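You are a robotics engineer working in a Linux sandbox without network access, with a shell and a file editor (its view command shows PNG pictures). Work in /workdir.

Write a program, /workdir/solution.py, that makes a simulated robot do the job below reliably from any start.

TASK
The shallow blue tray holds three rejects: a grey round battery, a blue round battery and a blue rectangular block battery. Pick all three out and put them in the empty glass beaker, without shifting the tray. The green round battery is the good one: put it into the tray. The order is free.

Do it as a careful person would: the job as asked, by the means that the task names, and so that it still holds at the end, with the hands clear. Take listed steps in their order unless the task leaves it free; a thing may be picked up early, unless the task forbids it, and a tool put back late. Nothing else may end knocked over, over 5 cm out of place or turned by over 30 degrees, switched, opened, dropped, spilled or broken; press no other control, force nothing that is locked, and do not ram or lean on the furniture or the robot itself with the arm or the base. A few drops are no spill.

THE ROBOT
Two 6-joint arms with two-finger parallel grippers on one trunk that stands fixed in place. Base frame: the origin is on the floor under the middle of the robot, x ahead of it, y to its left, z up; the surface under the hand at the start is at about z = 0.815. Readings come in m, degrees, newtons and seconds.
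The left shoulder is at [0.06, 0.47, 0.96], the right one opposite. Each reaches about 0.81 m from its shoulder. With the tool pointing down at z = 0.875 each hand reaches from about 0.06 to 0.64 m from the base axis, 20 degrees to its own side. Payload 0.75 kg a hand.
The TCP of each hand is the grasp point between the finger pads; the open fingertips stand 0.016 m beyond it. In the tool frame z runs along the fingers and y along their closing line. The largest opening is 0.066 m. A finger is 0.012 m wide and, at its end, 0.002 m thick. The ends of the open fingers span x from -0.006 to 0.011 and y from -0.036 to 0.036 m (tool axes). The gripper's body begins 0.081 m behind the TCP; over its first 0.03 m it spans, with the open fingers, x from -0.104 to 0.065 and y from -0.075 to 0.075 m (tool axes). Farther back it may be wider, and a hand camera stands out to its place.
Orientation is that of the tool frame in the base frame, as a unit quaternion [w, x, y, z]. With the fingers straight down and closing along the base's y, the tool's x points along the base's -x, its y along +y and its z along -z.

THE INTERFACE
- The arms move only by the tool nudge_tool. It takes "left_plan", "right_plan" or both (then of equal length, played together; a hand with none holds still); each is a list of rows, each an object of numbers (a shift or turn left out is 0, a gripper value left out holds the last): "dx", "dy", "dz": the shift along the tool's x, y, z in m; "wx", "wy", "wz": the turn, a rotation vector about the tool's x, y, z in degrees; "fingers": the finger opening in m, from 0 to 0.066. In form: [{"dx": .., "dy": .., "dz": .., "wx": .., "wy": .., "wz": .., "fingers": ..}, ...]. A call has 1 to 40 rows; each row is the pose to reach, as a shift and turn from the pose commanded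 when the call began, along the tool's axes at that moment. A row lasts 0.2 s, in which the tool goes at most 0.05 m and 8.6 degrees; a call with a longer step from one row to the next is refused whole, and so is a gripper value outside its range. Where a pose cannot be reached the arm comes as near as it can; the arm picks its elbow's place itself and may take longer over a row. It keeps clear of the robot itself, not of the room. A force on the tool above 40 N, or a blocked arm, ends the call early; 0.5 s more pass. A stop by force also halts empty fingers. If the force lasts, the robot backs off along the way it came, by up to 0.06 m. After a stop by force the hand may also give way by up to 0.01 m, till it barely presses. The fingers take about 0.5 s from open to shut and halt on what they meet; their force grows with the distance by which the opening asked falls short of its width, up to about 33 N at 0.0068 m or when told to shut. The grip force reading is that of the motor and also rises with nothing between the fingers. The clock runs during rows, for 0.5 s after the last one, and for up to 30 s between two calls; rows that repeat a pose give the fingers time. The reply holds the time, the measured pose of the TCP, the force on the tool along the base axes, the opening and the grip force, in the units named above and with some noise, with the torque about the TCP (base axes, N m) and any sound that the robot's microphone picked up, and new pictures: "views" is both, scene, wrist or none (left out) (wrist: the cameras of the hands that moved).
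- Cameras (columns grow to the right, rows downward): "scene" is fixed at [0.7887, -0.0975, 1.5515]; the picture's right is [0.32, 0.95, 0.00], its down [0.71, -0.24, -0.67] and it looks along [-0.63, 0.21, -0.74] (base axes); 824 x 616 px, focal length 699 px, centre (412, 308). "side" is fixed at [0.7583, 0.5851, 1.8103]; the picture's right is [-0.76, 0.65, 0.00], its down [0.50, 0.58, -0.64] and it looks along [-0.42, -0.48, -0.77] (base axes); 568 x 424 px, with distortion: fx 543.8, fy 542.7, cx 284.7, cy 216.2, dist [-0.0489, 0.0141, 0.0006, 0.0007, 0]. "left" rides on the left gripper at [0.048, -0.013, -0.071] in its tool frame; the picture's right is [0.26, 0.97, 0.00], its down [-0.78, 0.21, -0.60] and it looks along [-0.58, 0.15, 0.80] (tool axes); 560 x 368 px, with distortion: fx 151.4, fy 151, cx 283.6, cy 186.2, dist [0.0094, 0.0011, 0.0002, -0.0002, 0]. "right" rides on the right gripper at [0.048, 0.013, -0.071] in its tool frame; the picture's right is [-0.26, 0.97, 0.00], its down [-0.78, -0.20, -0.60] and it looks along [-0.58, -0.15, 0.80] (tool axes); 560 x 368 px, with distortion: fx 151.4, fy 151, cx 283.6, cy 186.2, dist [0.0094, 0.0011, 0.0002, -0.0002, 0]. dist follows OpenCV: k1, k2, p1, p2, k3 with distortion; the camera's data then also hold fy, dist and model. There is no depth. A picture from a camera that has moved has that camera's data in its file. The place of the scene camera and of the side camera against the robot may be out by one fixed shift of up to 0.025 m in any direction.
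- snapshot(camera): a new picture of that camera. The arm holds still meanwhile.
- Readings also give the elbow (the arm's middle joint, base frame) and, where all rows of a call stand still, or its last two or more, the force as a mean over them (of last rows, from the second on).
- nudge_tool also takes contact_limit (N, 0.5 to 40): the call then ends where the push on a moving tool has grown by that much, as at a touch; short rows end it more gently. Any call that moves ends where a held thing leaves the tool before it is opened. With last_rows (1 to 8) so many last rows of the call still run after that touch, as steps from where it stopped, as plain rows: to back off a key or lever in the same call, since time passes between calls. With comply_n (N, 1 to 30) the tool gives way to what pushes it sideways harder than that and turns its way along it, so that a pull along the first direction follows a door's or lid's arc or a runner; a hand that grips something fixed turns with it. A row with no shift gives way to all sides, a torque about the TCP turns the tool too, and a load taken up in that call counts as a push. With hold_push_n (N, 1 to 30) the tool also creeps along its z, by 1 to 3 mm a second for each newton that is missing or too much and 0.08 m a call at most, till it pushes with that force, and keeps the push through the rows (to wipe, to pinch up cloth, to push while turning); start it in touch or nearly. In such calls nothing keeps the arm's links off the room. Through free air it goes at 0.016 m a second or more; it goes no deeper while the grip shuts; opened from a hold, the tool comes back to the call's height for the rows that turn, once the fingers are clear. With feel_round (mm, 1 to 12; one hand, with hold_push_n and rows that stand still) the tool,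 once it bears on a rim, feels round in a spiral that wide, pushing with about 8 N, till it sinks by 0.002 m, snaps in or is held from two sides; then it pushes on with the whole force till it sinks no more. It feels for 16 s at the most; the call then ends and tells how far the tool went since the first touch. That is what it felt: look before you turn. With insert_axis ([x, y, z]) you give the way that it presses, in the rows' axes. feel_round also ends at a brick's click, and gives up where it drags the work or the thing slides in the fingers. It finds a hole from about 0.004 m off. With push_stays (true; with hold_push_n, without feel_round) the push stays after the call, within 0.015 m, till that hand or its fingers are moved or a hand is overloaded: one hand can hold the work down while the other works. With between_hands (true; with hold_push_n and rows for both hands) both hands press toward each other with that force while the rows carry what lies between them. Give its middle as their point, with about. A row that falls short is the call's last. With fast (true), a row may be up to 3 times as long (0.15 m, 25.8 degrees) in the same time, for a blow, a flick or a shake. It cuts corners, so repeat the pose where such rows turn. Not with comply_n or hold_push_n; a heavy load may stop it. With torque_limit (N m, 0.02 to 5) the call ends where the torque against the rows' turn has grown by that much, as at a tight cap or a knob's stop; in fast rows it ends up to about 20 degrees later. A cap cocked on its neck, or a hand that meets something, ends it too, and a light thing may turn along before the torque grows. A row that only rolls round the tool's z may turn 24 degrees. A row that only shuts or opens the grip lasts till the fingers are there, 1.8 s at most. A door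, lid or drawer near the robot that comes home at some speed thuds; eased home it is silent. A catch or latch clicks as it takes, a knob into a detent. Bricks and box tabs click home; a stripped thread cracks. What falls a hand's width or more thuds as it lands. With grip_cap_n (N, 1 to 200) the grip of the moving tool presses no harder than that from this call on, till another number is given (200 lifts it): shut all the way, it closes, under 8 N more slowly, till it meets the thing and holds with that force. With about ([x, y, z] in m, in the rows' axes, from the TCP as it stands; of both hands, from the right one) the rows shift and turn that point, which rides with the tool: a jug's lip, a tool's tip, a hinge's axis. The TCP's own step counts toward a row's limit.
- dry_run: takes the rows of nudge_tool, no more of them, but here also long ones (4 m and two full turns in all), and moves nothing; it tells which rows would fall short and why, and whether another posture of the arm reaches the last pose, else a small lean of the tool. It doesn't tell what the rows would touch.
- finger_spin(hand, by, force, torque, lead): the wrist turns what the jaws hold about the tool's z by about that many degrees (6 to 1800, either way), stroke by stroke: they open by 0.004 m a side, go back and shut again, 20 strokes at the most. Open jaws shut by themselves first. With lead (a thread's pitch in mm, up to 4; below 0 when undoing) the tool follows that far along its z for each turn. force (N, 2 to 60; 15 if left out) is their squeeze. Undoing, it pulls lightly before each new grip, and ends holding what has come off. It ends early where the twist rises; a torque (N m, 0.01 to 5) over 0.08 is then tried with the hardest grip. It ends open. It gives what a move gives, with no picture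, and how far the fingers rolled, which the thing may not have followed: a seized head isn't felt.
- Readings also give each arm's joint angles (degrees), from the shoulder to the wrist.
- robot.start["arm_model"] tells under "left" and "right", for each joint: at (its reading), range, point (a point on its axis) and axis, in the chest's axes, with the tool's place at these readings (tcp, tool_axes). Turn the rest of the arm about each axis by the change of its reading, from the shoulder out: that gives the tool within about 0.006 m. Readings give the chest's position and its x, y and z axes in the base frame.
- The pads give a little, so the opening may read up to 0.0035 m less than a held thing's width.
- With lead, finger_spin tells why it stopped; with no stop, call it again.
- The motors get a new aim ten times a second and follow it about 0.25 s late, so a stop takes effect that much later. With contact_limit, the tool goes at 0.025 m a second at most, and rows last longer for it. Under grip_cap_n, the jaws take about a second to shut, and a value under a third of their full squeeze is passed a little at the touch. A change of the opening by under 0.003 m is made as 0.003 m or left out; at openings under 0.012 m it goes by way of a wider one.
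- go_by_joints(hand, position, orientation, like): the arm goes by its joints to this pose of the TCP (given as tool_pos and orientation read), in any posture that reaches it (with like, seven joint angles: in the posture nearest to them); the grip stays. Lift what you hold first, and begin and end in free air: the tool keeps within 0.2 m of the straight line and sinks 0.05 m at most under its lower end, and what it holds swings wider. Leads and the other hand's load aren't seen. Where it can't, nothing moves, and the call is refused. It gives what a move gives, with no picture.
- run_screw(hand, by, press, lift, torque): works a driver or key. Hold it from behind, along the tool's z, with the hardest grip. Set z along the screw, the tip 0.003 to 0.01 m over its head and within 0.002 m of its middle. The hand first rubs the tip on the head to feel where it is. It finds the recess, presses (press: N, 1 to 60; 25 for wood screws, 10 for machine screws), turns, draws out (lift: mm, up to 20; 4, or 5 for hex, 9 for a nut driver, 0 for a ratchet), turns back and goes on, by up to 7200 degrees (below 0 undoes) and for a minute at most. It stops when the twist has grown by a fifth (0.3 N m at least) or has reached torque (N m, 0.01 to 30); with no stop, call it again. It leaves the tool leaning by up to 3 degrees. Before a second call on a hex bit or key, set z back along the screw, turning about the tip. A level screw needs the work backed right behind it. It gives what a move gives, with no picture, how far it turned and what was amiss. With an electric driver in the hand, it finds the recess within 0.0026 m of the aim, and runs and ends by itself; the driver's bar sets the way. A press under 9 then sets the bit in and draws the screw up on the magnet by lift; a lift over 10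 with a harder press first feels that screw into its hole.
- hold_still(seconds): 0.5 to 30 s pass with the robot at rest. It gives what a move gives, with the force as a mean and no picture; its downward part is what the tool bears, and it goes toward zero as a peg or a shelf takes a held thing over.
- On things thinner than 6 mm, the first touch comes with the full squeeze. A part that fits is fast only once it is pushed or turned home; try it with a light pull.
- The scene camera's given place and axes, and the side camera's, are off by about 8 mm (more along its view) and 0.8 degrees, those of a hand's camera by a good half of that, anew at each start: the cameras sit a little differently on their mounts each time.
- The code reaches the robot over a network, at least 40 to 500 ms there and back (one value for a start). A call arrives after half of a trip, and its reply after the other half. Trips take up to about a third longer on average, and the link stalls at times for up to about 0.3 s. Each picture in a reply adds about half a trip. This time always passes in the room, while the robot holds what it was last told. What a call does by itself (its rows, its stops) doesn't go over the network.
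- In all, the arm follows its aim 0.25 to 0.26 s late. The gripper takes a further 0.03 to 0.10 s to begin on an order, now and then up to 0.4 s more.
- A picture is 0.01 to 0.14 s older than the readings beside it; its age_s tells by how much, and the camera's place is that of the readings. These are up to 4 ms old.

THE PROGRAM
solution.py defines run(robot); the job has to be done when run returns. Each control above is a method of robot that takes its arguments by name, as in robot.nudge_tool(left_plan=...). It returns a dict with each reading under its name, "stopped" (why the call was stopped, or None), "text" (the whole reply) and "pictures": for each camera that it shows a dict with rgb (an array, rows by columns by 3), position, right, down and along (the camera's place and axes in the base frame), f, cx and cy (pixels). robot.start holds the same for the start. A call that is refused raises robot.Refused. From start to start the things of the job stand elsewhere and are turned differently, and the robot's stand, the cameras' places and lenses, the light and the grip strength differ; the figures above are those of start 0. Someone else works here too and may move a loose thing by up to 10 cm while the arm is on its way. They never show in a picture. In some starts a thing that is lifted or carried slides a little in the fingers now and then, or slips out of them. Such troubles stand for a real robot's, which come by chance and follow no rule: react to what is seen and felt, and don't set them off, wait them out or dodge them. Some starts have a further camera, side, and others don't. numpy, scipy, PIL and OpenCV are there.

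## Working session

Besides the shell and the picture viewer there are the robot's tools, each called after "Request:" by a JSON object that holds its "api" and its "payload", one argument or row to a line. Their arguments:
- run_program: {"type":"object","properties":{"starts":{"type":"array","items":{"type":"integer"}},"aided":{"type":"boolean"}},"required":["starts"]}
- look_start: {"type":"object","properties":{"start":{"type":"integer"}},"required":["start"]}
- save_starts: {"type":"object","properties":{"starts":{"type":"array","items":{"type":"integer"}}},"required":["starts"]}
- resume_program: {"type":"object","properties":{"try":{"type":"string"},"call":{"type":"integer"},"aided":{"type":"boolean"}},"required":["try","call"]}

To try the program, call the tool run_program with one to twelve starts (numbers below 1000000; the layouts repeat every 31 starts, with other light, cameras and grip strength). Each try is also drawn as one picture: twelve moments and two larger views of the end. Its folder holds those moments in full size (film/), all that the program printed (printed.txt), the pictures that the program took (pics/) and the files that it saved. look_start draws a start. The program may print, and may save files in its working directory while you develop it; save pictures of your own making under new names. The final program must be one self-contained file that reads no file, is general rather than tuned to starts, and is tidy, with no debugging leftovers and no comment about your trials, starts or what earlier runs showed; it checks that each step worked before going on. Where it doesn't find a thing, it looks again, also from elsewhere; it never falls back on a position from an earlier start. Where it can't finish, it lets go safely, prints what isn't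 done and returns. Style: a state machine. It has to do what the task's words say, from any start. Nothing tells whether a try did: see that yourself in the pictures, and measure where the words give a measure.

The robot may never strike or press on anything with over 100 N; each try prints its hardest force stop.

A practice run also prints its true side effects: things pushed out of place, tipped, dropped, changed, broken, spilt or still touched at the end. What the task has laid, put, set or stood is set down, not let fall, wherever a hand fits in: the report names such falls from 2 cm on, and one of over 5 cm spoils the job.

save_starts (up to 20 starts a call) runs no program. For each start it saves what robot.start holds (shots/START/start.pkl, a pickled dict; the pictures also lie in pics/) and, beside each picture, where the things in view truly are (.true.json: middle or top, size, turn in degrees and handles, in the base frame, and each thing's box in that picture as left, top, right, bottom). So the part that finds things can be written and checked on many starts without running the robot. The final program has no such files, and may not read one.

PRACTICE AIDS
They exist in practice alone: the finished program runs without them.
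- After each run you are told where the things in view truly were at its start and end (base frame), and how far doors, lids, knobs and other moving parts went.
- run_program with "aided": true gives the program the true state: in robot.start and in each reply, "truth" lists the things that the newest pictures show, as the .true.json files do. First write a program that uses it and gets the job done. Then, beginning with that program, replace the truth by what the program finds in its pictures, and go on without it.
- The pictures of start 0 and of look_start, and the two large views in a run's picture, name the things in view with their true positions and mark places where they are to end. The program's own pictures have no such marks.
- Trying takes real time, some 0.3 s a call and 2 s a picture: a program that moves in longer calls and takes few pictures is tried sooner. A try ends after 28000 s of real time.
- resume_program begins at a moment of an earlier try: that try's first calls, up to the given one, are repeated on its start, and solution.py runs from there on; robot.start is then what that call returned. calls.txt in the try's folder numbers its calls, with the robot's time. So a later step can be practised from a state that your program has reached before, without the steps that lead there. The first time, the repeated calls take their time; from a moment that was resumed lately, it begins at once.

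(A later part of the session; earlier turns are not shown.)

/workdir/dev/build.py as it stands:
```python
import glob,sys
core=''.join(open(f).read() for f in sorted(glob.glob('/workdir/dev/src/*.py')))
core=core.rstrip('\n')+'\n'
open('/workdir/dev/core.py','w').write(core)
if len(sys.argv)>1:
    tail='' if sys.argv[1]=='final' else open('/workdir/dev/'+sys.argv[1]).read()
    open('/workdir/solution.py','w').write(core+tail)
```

Request:
{"api": "run_program", "payload": {
  "starts": [100,101,102,103,104,105,106,107,108,109,110,111]
}}

```text
start 100: the program ran to its end; ended at 234 s after 124 calls; force stops 0; side effects: none; picture: runs/027_start100/film.png
truly, at the start (base frame, m): block battery middle [0.499, 0.087, 0.843], turned 0.0 degrees; lab beaker middle [0.303, 0.124, 0.862], turned 172.0 degrees; rechargeable battery middle [0.49, 0.016, 0.826], turned 0.0 degrees; rechargeable battery middle [0.49, 0.048, 0.826], turned 0.0 degrees; rechargeable battery middle [0.352, -0.208, 0.822], turned -58.0 degrees; battery tray top [0.49, 0.05, 0.818], turned -90.0 degrees; battery tray middle [0.49, 0.05, 0.824], turned -90.0 degrees; cross screwdriver middle [0.55, -0.18, 0.83], turned -84.0 degrees; tester spring contact middle [0.571, 0.157, 0.841], slid to -0.0 (shut 0.0, open 0.004); battery tester middle [0.62, 0.15, 0.829], turned -98.0 degrees; test key middle [0.642, 0.147, 0.844], slid to -0.0 (shut 0.0, open 0.002)
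truly, at the end (base frame, m): block battery middle [0.298, 0.112, 0.843], turned -36.0 degrees; lab beaker middle [0.302, 0.127, 0.862], turned 173.0 degrees; rechargeable battery middle [0.309, 0.134, 0.84], turned -48.0 degrees; rechargeable battery middle [0.492, 0.053, 0.826], turned -136.0 degrees; battery tray top [0.49, 0.051, 0.818], turned -90.0 degrees; spray bottle trigger middle [0.64, -0.473, 1.04], turned to -0.0 degrees (shut 0.0, open 20.0); kitchen scale tare button middle [0.564, 0.465, 0.834], slid to -0.0 (shut 0.0, open 0.002); spray bottle middle [0.627, -0.439, 0.95], turned 110.0 degrees; plywood offcut middle [0.57, 0.41, 0.818], turned -40.0 degrees; music kit middle [0.359, -0.734, 0.827], turned -90.0 degrees
truly, parts that move: tester spring contact slides from 0 (shut) to 4 (open) mm: -0 at the start, -0 to -0 on the way, -0 at the end; test key slides from 0 (shut) to 2 (open) mm: -0 at the start, -0 to -0 on the way, -0 at the end; kitchen scale tare button slides from 0 (shut) to 2 (open) mm: -0 at the start, -0 to -0 on the way, -0 at the end; spray bottle trigger turns from 0 (shut) to 20 (open) degrees: -0 at the start, -0 to -0 on the way, -0 at the end; right spring contact slides from 0 (shut) to 4 (open) mm: -0 at the start, -0 to -0 on the way, -0 at the end; left spring contact slides from 0 (shut) to 4 (open) mm: -0 at the start, -0 to -0 on the way, -0 at the end; charger switch turns from -12 (shut) to 12 (open) degrees: -12 at the start, -12 to -12 on the way, -12 at the end
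Done: the three rejects are in the beaker and the green battery is in the tray.

start 101: the program ran to its end; ended at 242 s after 126 calls; force stops 0; side effects: none; picture: runs/027_start101/film.png
truly, at the start (base frame, m): block battery middle [0.499, 0.137, 0.843], turned 0.0 degrees; lab beaker middle [0.368, 0.211, 0.862], turned 16.0 degrees; rechargeable battery middle [0.49, 0.066, 0.826], turned 0.0 degrees; rechargeable battery middle [0.49, 0.098, 0.826], turned 0.0 degrees; rechargeable battery middle [0.344, 0.003, 0.822], turned 88.0 degrees; battery tray top [0.49, 0.1, 0.818], turned -90.0 degrees; tester spring contact middle [0.571, 0.207, 0.841], slid to -0.0 (shut 0.0, open 0.004); battery tray middle [0.49, 0.1, 0.824], turned -90.0 degrees; cross screwdriver middle [0.55, -0.13, 0.83], turned -84.0 degrees; battery tester middle [0.62, 0.2, 0.829], turned -98.0 degrees; test key middle [0.642, 0.197, 0.844], slid to -0.0 (shut 0.0, open 0.002); plywood offcut middle [0.57, 0.46, 0.818], turned -40.0 degrees; right spring contact middle [0.661, 0.332, 0.841], slid to -0.0 (shut 0.0, open 0.004); left spring contact middle [0.661, 0.368, 0.841], slid to -0.0 (shut 0.0, open 0.004); kitchen scale tare button middle [0.564, 0.515, 0.834], slid to -0.0 (shut 0.0, open 0.002)
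truly, at the end (base frame, m): block battery middle [0.374, 0.2, 0.843], turned -99.0 degrees; lab beaker middle [0.364, 0.211, 0.862], turned 19.0 degrees; rechargeable battery middle [0.353, 0.211, 0.844], turned -83.0 degrees; rechargeable battery middle [0.357, 0.234, 0.844], turned -83.0 degrees; rechargeable battery middle [0.491, 0.099, 0.826], turned 134.0 degrees; battery tray top [0.49, 0.101, 0.818], turned -90.0 degrees; spray bottle trigger middle [0.64, -0.423, 1.04], turned to -0.0 degrees (shut 0.0, open 20.0); music kit middle [0.359, -0.684, 0.827], turned -90.0 degrees; spray bottle middle [0.627, -0.389, 0.95], turned 110.0 degrees; kitchen scale tare button middle [0.564, 0.515, 0.834], slid to -0.0 (shut 0.0, open 0.002); plywood offcut middle [0.57, 0.46, 0.818], turned -40.0 degrees; tester spring contact middle [0.571, 0.207, 0.841], slid to -0.0 (shut 0.0, open 0.004)
truly, parts that move: tester spring contact slides from 0 (shut) to 4 (open) mm: -0 at the start, -0 to -0 on the way, -0 at the end; test key slides from 0 (shut) to 2 (open) mm: -0 at the start, -0 to -0 on the way, -0 at the end; right spring contact slides from 0 (shut) to 4 (open) mm: -0 at the start, -0 to -0 on the way, -0 at the end; left spring contact slides from 0 (shut) to 4 (open) mm: -0 at the start, -0 to -0 on the way, -0 at the end; kitchen scale tare button slides from 0 (shut) to 2 (open) mm: -0 at the start, -0 to -0 on the way, -0 at the end; spray bottle trigger turns from 0 (shut) to 20 (open) degrees: -0 at the start, -0 to -0 on the way, -0 at the end
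Setback: the green battery is no longer where it was
Done: the three rejects are in the beaker and the green battery is in the tray.

start 102: the program ran to its end; ended at 330 s after 154 calls; force stops 0; side effects: none; picture: runs/027_start102/film.png
truly, at the start (base frame, m): block battery middle [0.549, 0.037, 0.843], turned 0.0 degrees; lab beaker middle [0.347, -0.022, 0.862], turned -120.0 degrees; rechargeable battery middle [0.54, -0.034, 0.826], turned 0.0 degrees; rechargeable battery middle [0.54, -0.002, 0.826], turned 0.0 degrees; rechargeable battery middle [0.395, -0.277, 0.822], turned 94.0 degrees; battery tray top [0.54, 0.0, 0.818], turned -90.0 degrees; bead cup middle [0.66, 0.77, 0.858], turned -90.0 degrees; index card middle [0.42, 0.97, 0.816], turned -90.0 degrees; battery tray middle [0.54, 0.0, 0.824], turned -90.0 degrees
truly, at the end (base frame, m): block battery middle [0.347, -0.016, 0.828], turned -13.0 degrees; lab beaker middle [0.347, -0.016, 0.862], turned -121.0 degrees; rechargeable battery middle [0.338, -0.009, 0.85], turned 44.0 degrees; rechargeable battery middle [0.348, -0.028, 0.843], turned 9.0 degrees; rechargeable battery middle [0.524, -0.018, 0.826], turned 48.0 degrees; battery tray top [0.533, -0.002, 0.818], turned -93.0 degrees; spray bottle trigger middle [0.69, -0.523, 1.04], turned to -0.0 degrees (shut 0.0, open 20.0); kitchen scale tare button middle [0.614, 0.415, 0.834], slid to -0.0 (shut 0.0, open 0.002); spray bottle middle [0.677, -0.489, 0.95], turned 110.0 degrees; plywood offcut middle [0.62, 0.36, 0.818], turned -40.0 degrees
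truly, parts that move: kitchen scale tare button slides from 0 (shut) to 2 (open) mm: -0 at the start, -0 to -0 on the way, -0 at the end; spray bottle trigger turns from 0 (shut) to 20 (open) degrees: -0 at the start, -0 to -0 on the way, -0 at the end; tester spring contact slides from 0 (shut) to 4 (open) mm: -0 at the start, -0 to -0 on the way, -0 at the end; test key slides from 0 (shut) to 2 (open) mm: -0 at the start, -0 to -0 on the way, -0 at the end; right spring contact slides from 0 (shut) to 4 (open) mm: -0 at the start, -0 to -0 on the way, -0 at the end; left spring contact slides from 0 (shut) to 4 (open) mm: -0 at the start, -0 to -0 on the way, -0 at the end; charger switch turns from -12 (shut) to 12 (open) degrees: -12 at the start, -12 to -12 on the way, -12 at the end
Setback: carry was cut short: stopped in row 5 (right hand): the held thing left the tool; the commanded pose is now the measured one
Done: the three rejects are in the beaker and the green battery is in the tray.

start 103: the program ran to its end; ended at 380 s after 174 calls; force stops 0; side effects: none; picture: runs/027_start103/film.png
truly, at the start (base frame, m): block battery middle [0.499, -0.013, 0.843], turned 0.0 degrees; lab beaker middle [0.365, -0.009, 0.862], turned 97.0 degrees; rechargeable battery middle [0.49, -0.084, 0.826], turned 0.0 degrees; rechargeable battery middle [0.49, -0.052, 0.826], turned 0.0 degrees; rechargeable battery middle [0.332, -0.089, 0.822], turned 60.0 degrees; battery tray top [0.49, -0.05, 0.818], turned -90.0 degrees; battery tray middle [0.49, -0.05, 0.824], turned -90.0 degrees; cross screwdriver middle [0.55, -0.28, 0.83], turned -84.0 degrees; tester spring contact middle [0.571, 0.057, 0.841], slid to -0.0 (shut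 0.0, open 0.004); battery tester middle [0.62, 0.05, 0.829], turned -98.0 degrees; test key middle [0.642, 0.047, 0.844], slid to -0.0 (shut 0.0, open 0.002); failed print middle [0.66, -0.18, 0.823], turned -90.0 degrees
truly, at the end (base frame, m): block battery middle [0.357, -0.006, 0.828], turned 103.0 degrees; lab beaker middle [0.358, -0.012, 0.862], turned 97.0 degrees; rechargeable battery middle [0.352, -0.002, 0.843], turned 38.0 degrees; rechargeable battery middle [0.364, -0.014, 0.843], turned 37.0 degrees; rechargeable battery middle [0.493, -0.05, 0.826], turned 59.0 degrees; battery tray top [0.49, -0.051, 0.818], turned -90.0 degrees; kitchen scale tare button middle [0.564, 0.365, 0.834], slid to -0.0 (shut 0.0, open 0.002); spray bottle trigger middle [0.64, -0.573, 1.04], turned to -0.0 degrees (shut 0.0, open 20.0); spray bottle middle [0.627, -0.539, 0.95], turned 110.0 degrees; cross screwdriver middle [0.55, -0.28, 0.83], turned -84.0 degrees; plywood offcut middle [0.57, 0.31, 0.818], turned -40.0 degrees
truly, parts that move: tester spring contact slides from 0 (shut) to 4 (open) mm: -0 at the start, -0 to -0 on the way, -0 at the end; test key slides from 0 (shut) to 2 (open) mm: -0 at the start, -0 to -0 on the way, -0 at the end; kitchen scale tare button slides from 0 (shut) to 2 (open) mm: -0 at the start, -0 to -0 on the way, -0 at the end; spray bottle trigger turns from 0 (shut) to 20 (open) degrees: -0 at the start, -0 to -0 on the way, -0 at the end; right spring contact slides from 0 (shut) to 4 (open) mm: -0 at the start, -0 to -0 on the way, -0 at the end; left spring contact slides from 0 (shut) to 4 (open) mm: -0 at the start, -0 to -0 on the way, -0 at the end
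Setback: carry was cut short: stopped in row 4 (right hand): the held thing left the tool; the commanded pose is now the measured one
Setback: carry was cut short: stopped in row 9 (right hand): the held thing left the tool; the commanded pose is now the measured one
Done: the three rejects are in the beaker and the green battery is in the tray.

start 104: the program ran to its end; ended at 362 s after 179 calls; force stops 0; side effects: none; picture: runs/027_start104/film.png
truly, at the start (base frame, m): block battery middle [0.549, 0.137, 0.843], turned 0.0 degrees; lab beaker middle [0.369, 0.073, 0.862], turned -70.0 degrees; rechargeable battery middle [0.54, 0.066, 0.826], turned 0.0 degrees; rechargeable battery middle [0.54, 0.098, 0.826], turned 0.0 degrees; rechargeable battery middle [0.388, -0.046, 0.822], turned -95.0 degrees; battery tray top [0.54, 0.1, 0.818], turned -90.0 degrees; battery tray middle [0.54, 0.1, 0.824], turned -90.0 degrees; cross screwdriver middle [0.6, -0.13, 0.83], turned -84.0 degrees
truly, at the end (base frame, m): lab beaker middle [0.374, 0.073, 0.862], turned -70.0 degrees; rechargeable battery middle [0.367, 0.083, 0.85], turned 30.0 degrees; rechargeable battery middle [0.534, 0.101, 0.826], turned 57.0 degrees; battery tray top [0.541, 0.1, 0.818], turned -91.0 degrees; music kit middle [0.409, -0.684, 0.827], turned -90.0 degrees; spray bottle trigger middle [0.69, -0.423, 1.04], turned to -0.0 degrees (shut 0.0, open 20.0); kitchen scale tare button middle [0.614, 0.515, 0.834], slid to -0.0 (shut 0.0, open 0.002); plywood offcut middle [0.62, 0.46, 0.818], turned -40.0 degrees; spray bottle middle [0.677, -0.389, 0.95], turned 110.0 degrees
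truly, parts that move: kitchen scale tare button slides from 0 (shut) to 2 (open) mm: -0 at the start, -0 to -0 on the way, -0 at the end; spray bottle trigger turns from 0 (shut) to 20 (open) degrees: -0 at the start, -0 to -0 on the way, -0 at the end; test key slides from 0 (shut) to 2 (open) mm: -0 at the start, -0 to -0 on the way, -0 at the end; charger switch turns from -12 (shut) to 12 (open) degrees: -12 at the start, -12 to -12 on the way, -12 at the end; right spring contact slides from 0 (shut) to 4 (open) mm: -0 at the start, -0 to -0 on the way, -0 at the end; left spring contact slides from 0 (shut) to 4 (open) mm: -0 at the start, -0 to -0 on the way, -0 at the end; tester spring contact slides from 0 (shut) to 4 (open) mm: -0 at the start, -0 to -0 on the way, -0 at the end
Setback: carry was cut short: stopped in row 6 (left hand): the held thing left the tool; the commanded pose is now the measured one
Done: the three rejects are in the beaker and the green battery is in the tray.

start 105: the program ran to its end; ended at 309 s after 143 calls; force stops 0; side effects: none; picture: runs/027_start105/film.png
truly, at the start (base frame, m): block battery middle [0.499, 0.037, 0.843], turned 0.0 degrees; lab beaker middle [0.284, 0.048, 0.862], turned -14.0 degrees; rechargeable battery middle [0.49, -0.034, 0.826], turned 0.0 degrees; rechargeable battery middle [0.49, -0.002, 0.826], turned 0.0 degrees; rechargeable battery middle [0.433, -0.109, 0.822], turned 19.0 degrees; battery tray top [0.49, 0.0, 0.818], turned -90.0 degrees; cross screwdriver middle [0.55, -0.23, 0.83], turned -84.0 degrees; battery tray middle [0.49, 0.0, 0.824], turned -90.0 degrees; tester spring contact middle [0.571, 0.107, 0.841], slid to -0.0 (shut 0.0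, open 0.004); failed print middle [0.66, -0.13, 0.823], turned -90.0 degrees
truly, at the end (base frame, m): block battery middle [0.296, 0.058, 0.846], turned -50.0 degrees; lab beaker middle [0.285, 0.053, 0.862], turned -12.0 degrees; rechargeable battery middle [0.272, 0.052, 0.838], turned 96.0 degrees; rechargeable battery middle [0.281, 0.052, 0.826], turned -50.0 degrees; rechargeable battery middle [0.484, -0.001, 0.826], turned 62.0 degrees; battery tray top [0.49, -0.002, 0.818], turned -90.0 degrees; spray bottle trigger middle [0.64, -0.523, 1.04], turned to -0.0 degrees (shut 0.0, open 20.0); kitchen scale tare button middle [0.564, 0.415, 0.834], slid to -0.0 (shut 0.0, open 0.002); spray bottle middle [0.627, -0.489, 0.95], turned 110.0 degrees; plywood offcut middle [0.57, 0.36, 0.818], turned -40.0 degrees; cross screwdriver middle [0.55, -0.23, 0.83], turned -84.0 degrees
truly, parts that move: tester spring contact slides from 0 (shut) to 4 (open) mm: -0 at the start, -0 to -0 on the way, -0 at the end; kitchen scale tare button slides from 0 (shut) to 2 (open) mm: -0 at the start, -0 to -0 on the way, -0 at the end; spray bottle trigger turns from 0 (shut) to 20 (open) degrees: -0 at the start, -0 to -0 on the way, -0 at the end; test key slides from 0 (shut) to 2 (open) mm: -0 at the start, -0 to -0 on the way, -0 at the end; right spring contact slides from 0 (shut) to 4 (open) mm: -0 at the start, -0 to -0 on the way, -0 at the end; left spring contact slides from 0 (shut) to 4 (open) mm: -0 at the start, -0 to -0 on the way, -0 at the end
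Setback: the green battery is no longer where it was
Done: the three rejects are in the beaker and the green battery is in the tray.

start 106: the program ran to its end; ended at 367 s after 163 calls; force stops 0; side effects: none; picture: runs/027_start106/film.png
truly, at the start (base frame, m): block battery middle [0.499, 0.037, 0.843], turned 0.0 degrees; lab beaker middle [0.38, -0.028, 0.862], turned 166.0 degrees; rechargeable battery middle [0.49, -0.034, 0.826], turned 0.0 degrees; rechargeable battery middle [0.49, -0.002, 0.826], turned 0.0 degrees; rechargeable battery middle [0.34, -0.185, 0.822], turned -163.0 degrees; battery tray top [0.49, 0.0, 0.818], turned -90.0 degrees; bead cup middle [0.61, 0.77, 0.858], turned -90.0 degrees; index card middle [0.37, 0.97, 0.816], turned -90.0 degrees; battery tray middle [0.49, 0.0, 0.824], turned -90.0 degrees; cross screwdriver middle [0.55, -0.23, 0.83], turned -84.0 degrees; kitchen scale tare button middle [0.564, 0.415, 0.834], slid to -0.0 (shut 0.0, open 0.002)
truly, at the end (base frame, m): block battery middle [0.38, -0.032, 0.843], turned -53.0 degrees; lab beaker middle [0.374, -0.022, 0.862], turned 167.0 degrees; rechargeable battery middle [0.369, -0.027, 0.875], turned -65.0 degrees; rechargeable battery middle [0.363, -0.018, 0.844], turned -23.0 degrees; rechargeable battery middle [0.495, -0.014, 0.826], turned 109.0 degrees; battery tray top [0.49, 0.0, 0.818], turned -90.0 degrees; spray bottle trigger middle [0.64, -0.523, 1.04], turned to -0.0 degrees (shut 0.0, open 20.0); kitchen scale tare button middle [0.564, 0.415, 0.834], slid to -0.0 (shut 0.0, open 0.002); spray bottle middle [0.627, -0.489, 0.95], turned 110.0 degrees; plywood offcut middle [0.57, 0.36, 0.818], turned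 -40.0 degrees; cross screwdriver middle [0.55, -0.23, 0.83], turned -84.0 degrees
truly, parts that move: kitchen scale tare button slides from 0 (shut) to 2 (open) mm: -0 at the start, -0 to -0 on the way, -0 at the end; spray bottle trigger turns from 0 (shut) to 20 (open) degrees: -0 at the start, -0 to -0 on the way, -0 at the end; test key slides from 0 (shut) to 2 (open) mm: -0 at the start, -0 to -0 on the way, -0 at the end; tester spring contact slides from 0 (shut) to 4 (open) mm: -0 at the start, -0 to -0 on the way, -0 at the end; left spring contact slides from 0 (shut) to 4 (open) mm: -0 at the start, -0 to -0 on the way, -0 at the end; charger switch turns from -12 (shut) to 12 (open) degrees: -12 at the start, -12 to -12 on the way, -12 at the end; right spring contact slides from 0 (shut) to 4 (open) mm: -0 at the start, -0 to -0 on the way, -0 at the end
Setback: carry was cut short: stopped in row 6 (left hand): the held thing left the tool; the commanded pose is now the measured one
Done: the three rejects are in the beaker and the green battery is in the tray.

start 107: the program ran to its end; ended at 372 s after 164 calls; force stops 0; side effects: none; picture: runs/027_start107/film.png
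truly, at the start (base frame, m): block battery middle [0.499, -0.013, 0.843], turned 0.0 degrees; lab beaker middle [0.293, 0.032, 0.862], turned -98.0 degrees; rechargeable battery middle [0.49, -0.084, 0.826], turned 0.0 degrees; rechargeable battery middle [0.49, -0.052, 0.826], turned 0.0 degrees; rechargeable battery middle [0.482, -0.239, 0.822], turned 156.0 degrees; battery tray top [0.49, -0.05, 0.818], turned -90.0 degrees; cross screwdriver middle [0.55, -0.28, 0.83], turned -84.0 degrees; battery tray middle [0.49, -0.05, 0.824], turned -90.0 degrees; tester spring contact middle [0.571, 0.057, 0.841], slid to -0.0 (shut 0.0, open 0.004); failed print middle [0.66, -0.18, 0.823], turned -90.0 degrees; printed gear middle [0.67, -0.25, 0.826], turned -90.0 degrees; battery tester middle [0.62, 0.05, 0.829], turned -98.0 degrees; test key middle [0.642, 0.047, 0.844], slid to -0.0 (shut 0.0, open 0.002)
truly, at the end (base frame, m): block battery middle [0.279, 0.03, 0.843], turned -3.0 degrees; lab beaker middle [0.293, 0.03, 0.862], turned -97.0 degrees; rechargeable battery middle [0.289, 0.025, 0.874], turned 46.0 degrees; rechargeable battery middle [0.303, 0.027, 0.844], turned -174.0 degrees; rechargeable battery middle [0.48, -0.052, 0.826], turned -118.0 degrees; battery tray top [0.49, -0.05, 0.818], turned -90.0 degrees; kitchen scale tare button middle [0.564, 0.365, 0.834], slid to -0.0 (shut 0.0, open 0.002); spray bottle trigger middle [0.64, -0.573, 1.04], turned to -0.0 degrees (shut 0.0, open 20.0); cross screwdriver middle [0.55, -0.28, 0.83], turned -84.0 degrees; spray bottle middle [0.627, -0.539, 0.95], turned 110.0 degrees; plywood offcut middle [0.57, 0.31, 0.818], turned -40.0 degrees
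truly, parts that move: tester spring contact slides from 0 (shut) to 4 (open) mm: -0 at the start, -0 to -0 on the way, -0 at the end; test key slides from 0 (shut) to 2 (open) mm: -0 at the start, -0 to -0 on the way, -0 at the end; kitchen scale tare button slides from 0 (shut) to 2 (open) mm: -0 at the start, -0 to -0 on the way, -0 at the end; spray bottle trigger turns from 0 (shut) to 20 (open) degrees: -0 at the start, -0 to -0 on the way, -0 at the end; right spring contact slides from 0 (shut) to 4 (open) mm: -0 at the start, -0 to -0 on the way, -0 at the end; left spring contact slides from 0 (shut) to 4 (open) mm: -0 at the start, -0 to -0 on the way, -0 at the end; charger switch turns from -12 (shut) to 12 (open) degrees: -12 at the start, -12 to -12 on the way, -12 at the end
Setback: the beaker is no longer where it was
Setback: the green battery is no longer where it was
Done: the three rejects are in the beaker and the green battery is in the tray.

start 108: the program ran to its end; ended at 284 s after 125 calls; force stops 0; side effects: none; picture: runs/027_start108/film.png
truly, at the start (base frame, m): block battery middle [0.449, -0.013, 0.843], turned 0.0 degrees; lab beaker middle [0.257, -0.046, 0.862], turned -105.0 degrees; rechargeable battery middle [0.44, -0.084, 0.826], turned 0.0 degrees; rechargeable battery middle [0.44, -0.052, 0.826], turned 0.0 degrees; rechargeable battery middle [0.281, -0.303, 0.822], turned -22.0 degrees; battery tray top [0.44, -0.05, 0.818], turned -90.0 degrees; battery tray middle [0.44, -0.05, 0.824], turned -90.0 degrees; tester spring contact middle [0.521, 0.057, 0.841], slid to -0.0 (shut 0.0, open 0.004); cross screwdriver middle [0.5, -0.28, 0.83], turned -84.0 degrees; battery tester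 middle [0.57, 0.05, 0.829], turned -98.0 degrees; test key middle [0.592, 0.047, 0.844], slid to -0.0 (shut 0.0, open 0.002); right spring contact middle [0.611, 0.182, 0.841], slid to -0.0 (shut 0.0, open 0.004)
truly, at the end (base frame, m): lab beaker middle [0.257, -0.05, 0.862], turned -107.0 degrees; rechargeable battery middle [0.445, -0.05, 0.826], turned 46.0 degrees; battery tray top [0.44, -0.047, 0.818], turned -90.0 degrees; spray bottle trigger middle [0.59, -0.573, 1.04], turned to -0.0 degrees (shut 0.0, open 20.0); spray bottle middle [0.577, -0.539, 0.95], turned 110.0 degrees; cross screwdriver middle [0.5, -0.28, 0.83], turned -84.0 degrees; plywood offcut middle [0.52, 0.31, 0.818], turned -40.0 degrees; kitchen scale middle [0.6, 0.42, 0.824], turned -90.0 degrees
truly, parts that move: tester spring contact slides from 0 (shut) to 4 (open) mm: -0 at the start, -0 to -0 on the way, -0 at the end; test key slides from 0 (shut) to 2 (open) mm: -0 at the start, -0 to -0 on the way, -0 at the end; right spring contact slides from 0 (shut) to 4 (open) mm: -0 at the start, -0 to -0 on the way, -0 at the end; kitchen scale tare button slides from 0 (shut) to 2 (open) mm: -0 at the start, -0 to -0 on the way, -0 at the end; spray bottle trigger turns from 0 (shut) to 20 (open) degrees: -0 at the start, -0 to -0 on the way, -0 at the end; left spring contact slides from 0 (shut) to 4 (open) mm: -0 at the start, -0 to -0 on the way, -0 at the end; charger switch turns from -12 (shut) to 12 (open) degrees: -12 at the start, -12 to -12 on the way, -12 at the end
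Done: the three rejects are in the beaker and the green battery is in the tray.

start 109: the program ran to its end; ended at 274 s after 129 calls; force stops 0; side effects: none; picture: runs/027_start109/film.png
truly, at the start (base frame, m): block battery middle [0.499, 0.137, 0.843], turned 0.0 degrees; lab beaker middle [0.287, 0.137, 0.862], turned 175.0 degrees; rechargeable battery middle [0.49, 0.066, 0.826], turned 0.0 degrees; rechargeable battery middle [0.49, 0.098, 0.826], turned 0.0 degrees; rechargeable battery middle [0.339, -0.1, 0.822], turned -75.0 degrees; battery tray top [0.49, 0.1, 0.818], turned -90.0 degrees; battery tray middle [0.49, 0.1, 0.824], turned -90.0 degrees; tester spring contact middle [0.571, 0.207, 0.841], slid to -0.0 (shut 0.0, open 0.004); cross screwdriver middle [0.55, -0.13, 0.83], turned -84.0 degrees; battery tester middle [0.62, 0.2, 0.829], turned -98.0 degrees; test key middle [0.642, 0.197, 0.844], slid to -0.0 (shut 0.0, open 0.002)
truly, at the end (base frame, m): block battery middle [0.289, 0.128, 0.843], turned -25.0 degrees; lab beaker middle [0.285, 0.143, 0.862], turned 176.0 degrees; rechargeable battery middle [0.491, 0.101, 0.826], turned -43.0 degrees; battery tray top [0.49, 0.102, 0.818], turned -90.0 degrees; spray bottle trigger middle [0.64, -0.423, 1.04], turned to -0.0 degrees (shut 0.0, open 20.0); music kit middle [0.359, -0.684, 0.827], turned -90.0 degrees; kitchen scale tare button middle [0.564, 0.515, 0.834], slid to -0.0 (shut 0.0, open 0.002); plywood offcut middle [0.57, 0.46, 0.818], turned -40.0 degrees; spray bottle middle [0.627, -0.389, 0.95], turned 110.0 degrees; tester spring contact middle [0.571, 0.207, 0.841], slid to -0.0 (shut 0.0, open 0.004)
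truly, parts that move: tester spring contact slides from 0 (shut) to 4 (open) mm: -0 at the start, -0 to -0 on the way, -0 at the end; test key slides from 0 (shut) to 2 (open) mm: -0 at the start, -0 to -0 on the way, -0 at the end; kitchen scale tare button slides from 0 (shut) to 2 (open) mm: -0 at the start, -0 to -0 on the way, -0 at the end; spray bottle trigger turns from 0 (shut) to 20 (open) degrees: -0 at the start, -0 to -0 on the way, -0 at the end; right spring contact slides from 0 (shut) to 4 (open) mm: -0 at the start, -0 to -0 on the way, -0 at the end; left spring contact slides from 0 (shut) to 4 (open) mm: -0 at the start, -0 to -0 on the way, -0 at the end; charger switch turns from -12 (shut) to 12 (open) degrees: -12 at the start, -12 to -12 on the way, -12 at the end
Done: the three rejects are in the beaker and the green battery is in the tray.

start 110: the program ran to its end; ended at 304 s after 136 calls; force stops 0; side effects: none; picture: runs/027_start110/film.png
truly, at the start (base frame, m): block battery middle [0.499, 0.037, 0.843], turned 0.0 degrees; lab beaker middle [0.354, 0.023, 0.862], turned -127.0 degrees; rechargeable battery middle [0.49, -0.034, 0.826], turned 0.0 degrees; rechargeable battery middle [0.49, -0.002, 0.826], turned 0.0 degrees; rechargeable battery middle [0.347, -0.248, 0.822], turned -56.0 degrees; battery tray top [0.49, 0.0, 0.818], turned -90.0 degrees; battery tray middle [0.49, 0.0, 0.824], turned -90.0 degrees; tester spring contact middle [0.571, 0.107, 0.841], slid to -0.0 (shut 0.0, open 0.004); cross screwdriver middle [0.55, -0.23, 0.83], turned -84.0 degrees; battery tester middle [0.62, 0.1, 0.829], turned -98.0 degrees; test key middle [0.642, 0.097, 0.844], slid to -0.0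 (shut 0.0, open 0.002)
truly, at the end (base frame, m): block battery middle [0.334, 0.028, 0.843], turned -52.0 degrees; lab beaker middle [0.349, 0.027, 0.862], turned -128.0 degrees; rechargeable battery middle [0.351, 0.033, 0.836], turned -51.0 degrees; rechargeable battery middle [0.357, 0.02, 0.826], turned 57.0 degrees; rechargeable battery middle [0.489, -0.016, 0.826], turned -123.0 degrees; battery tray top [0.49, -0.002, 0.818], turned -90.0 degrees; spray bottle trigger middle [0.64, -0.523, 1.04], turned to -0.0 degrees (shut 0.0, open 20.0); kitchen scale tare button middle [0.564, 0.415, 0.834], slid to -0.0 (shut 0.0, open 0.002); spray bottle middle [0.627, -0.489, 0.95], turned 110.0 degrees; plywood offcut middle [0.57, 0.36, 0.818], turned -40.0 degrees; cross screwdriver middle [0.55, -0.23, 0.83], turned -84.0 degrees
truly, parts that move: tester spring contact slides from 0 (shut) to 4 (open) mm: -0 at the start, -0 to -0 on the way, -0 at the end; test key slides from 0 (shut) to 2 (open) mm: -0 at the start, -0 to -0 on the way, -0 at the end; kitchen scale tare button slides from 0 (shut) to 2 (open) mm: -0 at the start, -0 to -0 on the way, -0 at the end; spray bottle trigger turns from 0 (shut) to 20 (open) degrees: -0 at the start, -0 to -0 on the way, -0 at the end; right spring contact slides from 0 (shut) to 4 (open) mm: -0 at the start, -0 to -0 on the way, -0 at the end; left spring contact slides from 0 (shut) to 4 (open) mm: -0 at the start, -0 to -0 on the way, -0 at the end; charger switch turns from -12 (shut) to 12 (open) degrees: -12 at the start, -12 to -12 on the way, -12 at the end
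Done: the three rejects are in the beaker and the green battery is in the tray.

start 111: the program ran to its end; ended at 312 s after 145 calls; force stops 0; side effects: none; picture: runs/027_start111/film.png
truly, at the start (base frame, m): block battery middle [0.499, 0.087, 0.843], turned 0.0 degrees; lab beaker middle [0.354, 0.002, 0.862], turned 67.0 degrees; rechargeable battery middle [0.49, 0.016, 0.826], turned 0.0 degrees; rechargeable battery middle [0.49, 0.048, 0.826], turned 0.0 degrees; rechargeable battery middle [0.323, -0.161, 0.822], turned -164.0 degrees; battery tray top [0.49, 0.05, 0.818], turned -90.0 degrees; battery tray middle [0.49, 0.05, 0.824], turned -90.0 degrees; cross screwdriver middle [0.55, -0.18, 0.83], turned -84.0 degrees; battery tester middle [0.62, 0.15, 0.829], turned -98.0 degrees
truly, at the end (base frame, m): block battery middle [0.354, -0.001, 0.843], turned -54.0 degrees; lab beaker middle [0.35, 0.01, 0.862], turned 67.0 degrees; rechargeable battery middle [0.344, 0.017, 0.835], turned 30.0 degrees; rechargeable battery middle [0.482, 0.037, 0.826], turned -137.0 degrees; battery tray top [0.49, 0.052, 0.818], turned -90.0 degrees; spray bottle trigger middle [0.64, -0.473, 1.04], turned to -0.0 degrees (shut 0.0, open 20.0); kitchen scale tare button middle [0.564, 0.465, 0.834], slid to -0.0 (shut 0.0, open 0.002); spray bottle middle [0.627, -0.439, 0.95], turned 110.0 degrees; plywood offcut middle [0.57, 0.41, 0.818], turned -40.0 degrees; music kit middle [0.359, -0.734, 0.827], turned -90.0 degrees
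truly, parts that move: kitchen scale tare button slides from 0 (shut) to 2 (open) mm: -0 at the start, -0 to -0 on the way, -0 at the end; spray bottle trigger turns from 0 (shut) to 20 (open) degrees: -0 at the start, -0 to -0 on the way, -0 at the end; test key slides from 0 (shut) to 2 (open) mm: -0 at the start, -0 to -0 on the way, -0 at the end; charger switch turns from -12 (shut) to 12 (open) degrees: -12 at the start, -12 to -12 on the way, -12 at the end; right spring contact slides from 0 (shut) to 4 (open) mm: -0 at the start, -0 to -0 on the way, -0 at the end; left spring contact slides from 0 (shut) to 4 (open) mm: -0 at the start, -0 to -0 on the way, -0 at the end; tester spring contact slides from 0 (shut) to 4 (open) mm: -0 at the start, -0 to -0 on the way, -0 at the end
Setback: the beaker is no longer where it was
Done: the three rejects are in the beaker and the green battery is in the tray.
```

View /workdir/runs/027_start102/film.png

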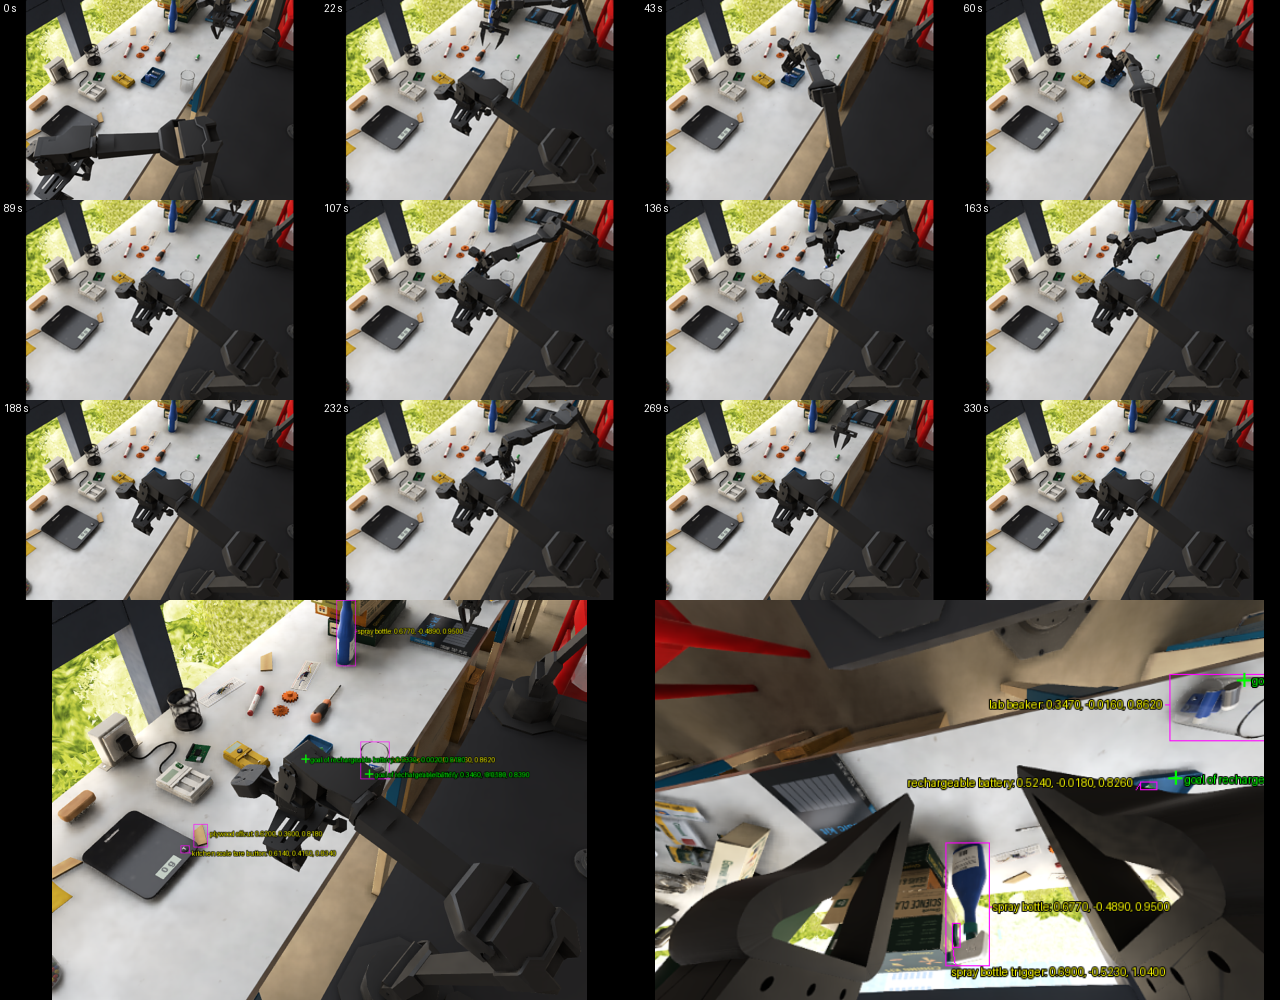

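```bash
cd /workdir/dev; cp /workdir/solution.py final_027.py; python build.py tail.py; cat t28.py; ls /workdir/runs/027_start108 /workdir/runs/027_start108/film; ls /workdir/runs/027_start108/pics | tail -20
```

```text
from lib import *
import os,re
from multiprocessing import Pool
runs=sorted(os.path.basename(os.path.dirname(p)) for p in glob.glob('/workdir/runs/0[1-9][0-9]*/looks.pkl') if os.path.basename(os.path.dirname(p))>=sys.argv[1])
def one(run):
    log=pickle.load(open(f'/workdir/runs/{run}/log.pkl','rb')); T=open(f'/workdir/runs/{run}/trace.txt').read().split('\n'); out=[]
    def tray(i):
        while i>=0:
            t=[x for x in tr(log[i][1]) if x['name']=='battery tray'] if log[i][1].get('truth') else []
            if t: return np.array(t[0]['centre'])*1000
            i-=1
    start=sink=None; intray=False
    for l in T:
        if not l.startswith('['): continue
        i=int(l[1:l.index(']')]); w=l.split()
        if 'refine' in l and 'battery' in l: intray='825.5]' in l
        if 'sink left' in l: sink=(i,float(w[3]))
        if 'line_up' in l and start is None: start=i
        if 'armskew' in l: sk=float(l.split('[')[-1].split()[0])
        if '==' in l:
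            if sink and start and ((w[2]=='GRASP' and intray and w[6]!='block') or (w[2]=='RELEASE' and w[6]=='green')) and tray(start) is not None:
                a,b,c,d=tray(start),tray(sink[0]),tray(sink[0]+1),tray(i)
                out.append((run[:3]+'_'+run[9:],w[2],w[4],sink[1],C.length(b-a),C.length(c-b),C.length(d-c),w[5],sk))
            start=sink=None
    return out
with Pool(2) as p: R=sum(p.map(one,runs),[])
for kind in ('GRASP','RELEASE'):
    S=[r for r in R if r[1]==kind]; print(kind,len(S))
    for lo,hi in ((-9,-1.2),(-1.2,-.5),(-.5,.3),(.3,1),(1,1.7),(1.7,20)):
        A=np.array([r[4:7] for r in S if lo<=r[3]<hi]).reshape(-1,3)
        print('  left',lo,hi,len(A),'n>1.5mm sink/close/lift',(A>1.5).sum(0),'max',A.max(0,initial=0),'failed',sum(r[2] not in('CARRY','VERIFY') for r in S if lo<=r[3]<hi))
print([(r[0],r[1][0],r[3],*np.round(r[4:7]).astype(int).tolist(),r[7][0]) for r in R if max(r[4:7])>1.5])
/workdir/runs/027_start108:
calls.txt
film
film.png
pics
printed.txt
solution.py

/workdir/runs/027_start108/film:
00_0s.png
01_17s.png
02_44s.png
03_57s.png
04_82s.png
05_105s.png
06_125s.png
07_149s.png
08_181s.png
09_213s.png
10_253s.png
11_284s.png
122_side.json
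122_side.png
123_right.json
123_right.png
125_right.json
125_right.png
127_scene.json
127_scene.png
128_side.json
128_side.png
129_right.json
129_right.png
130_right.json
130_right.png
139_right.json
139_right.png
140_right.json
140_right.png
153_right.json
153_right.png
```

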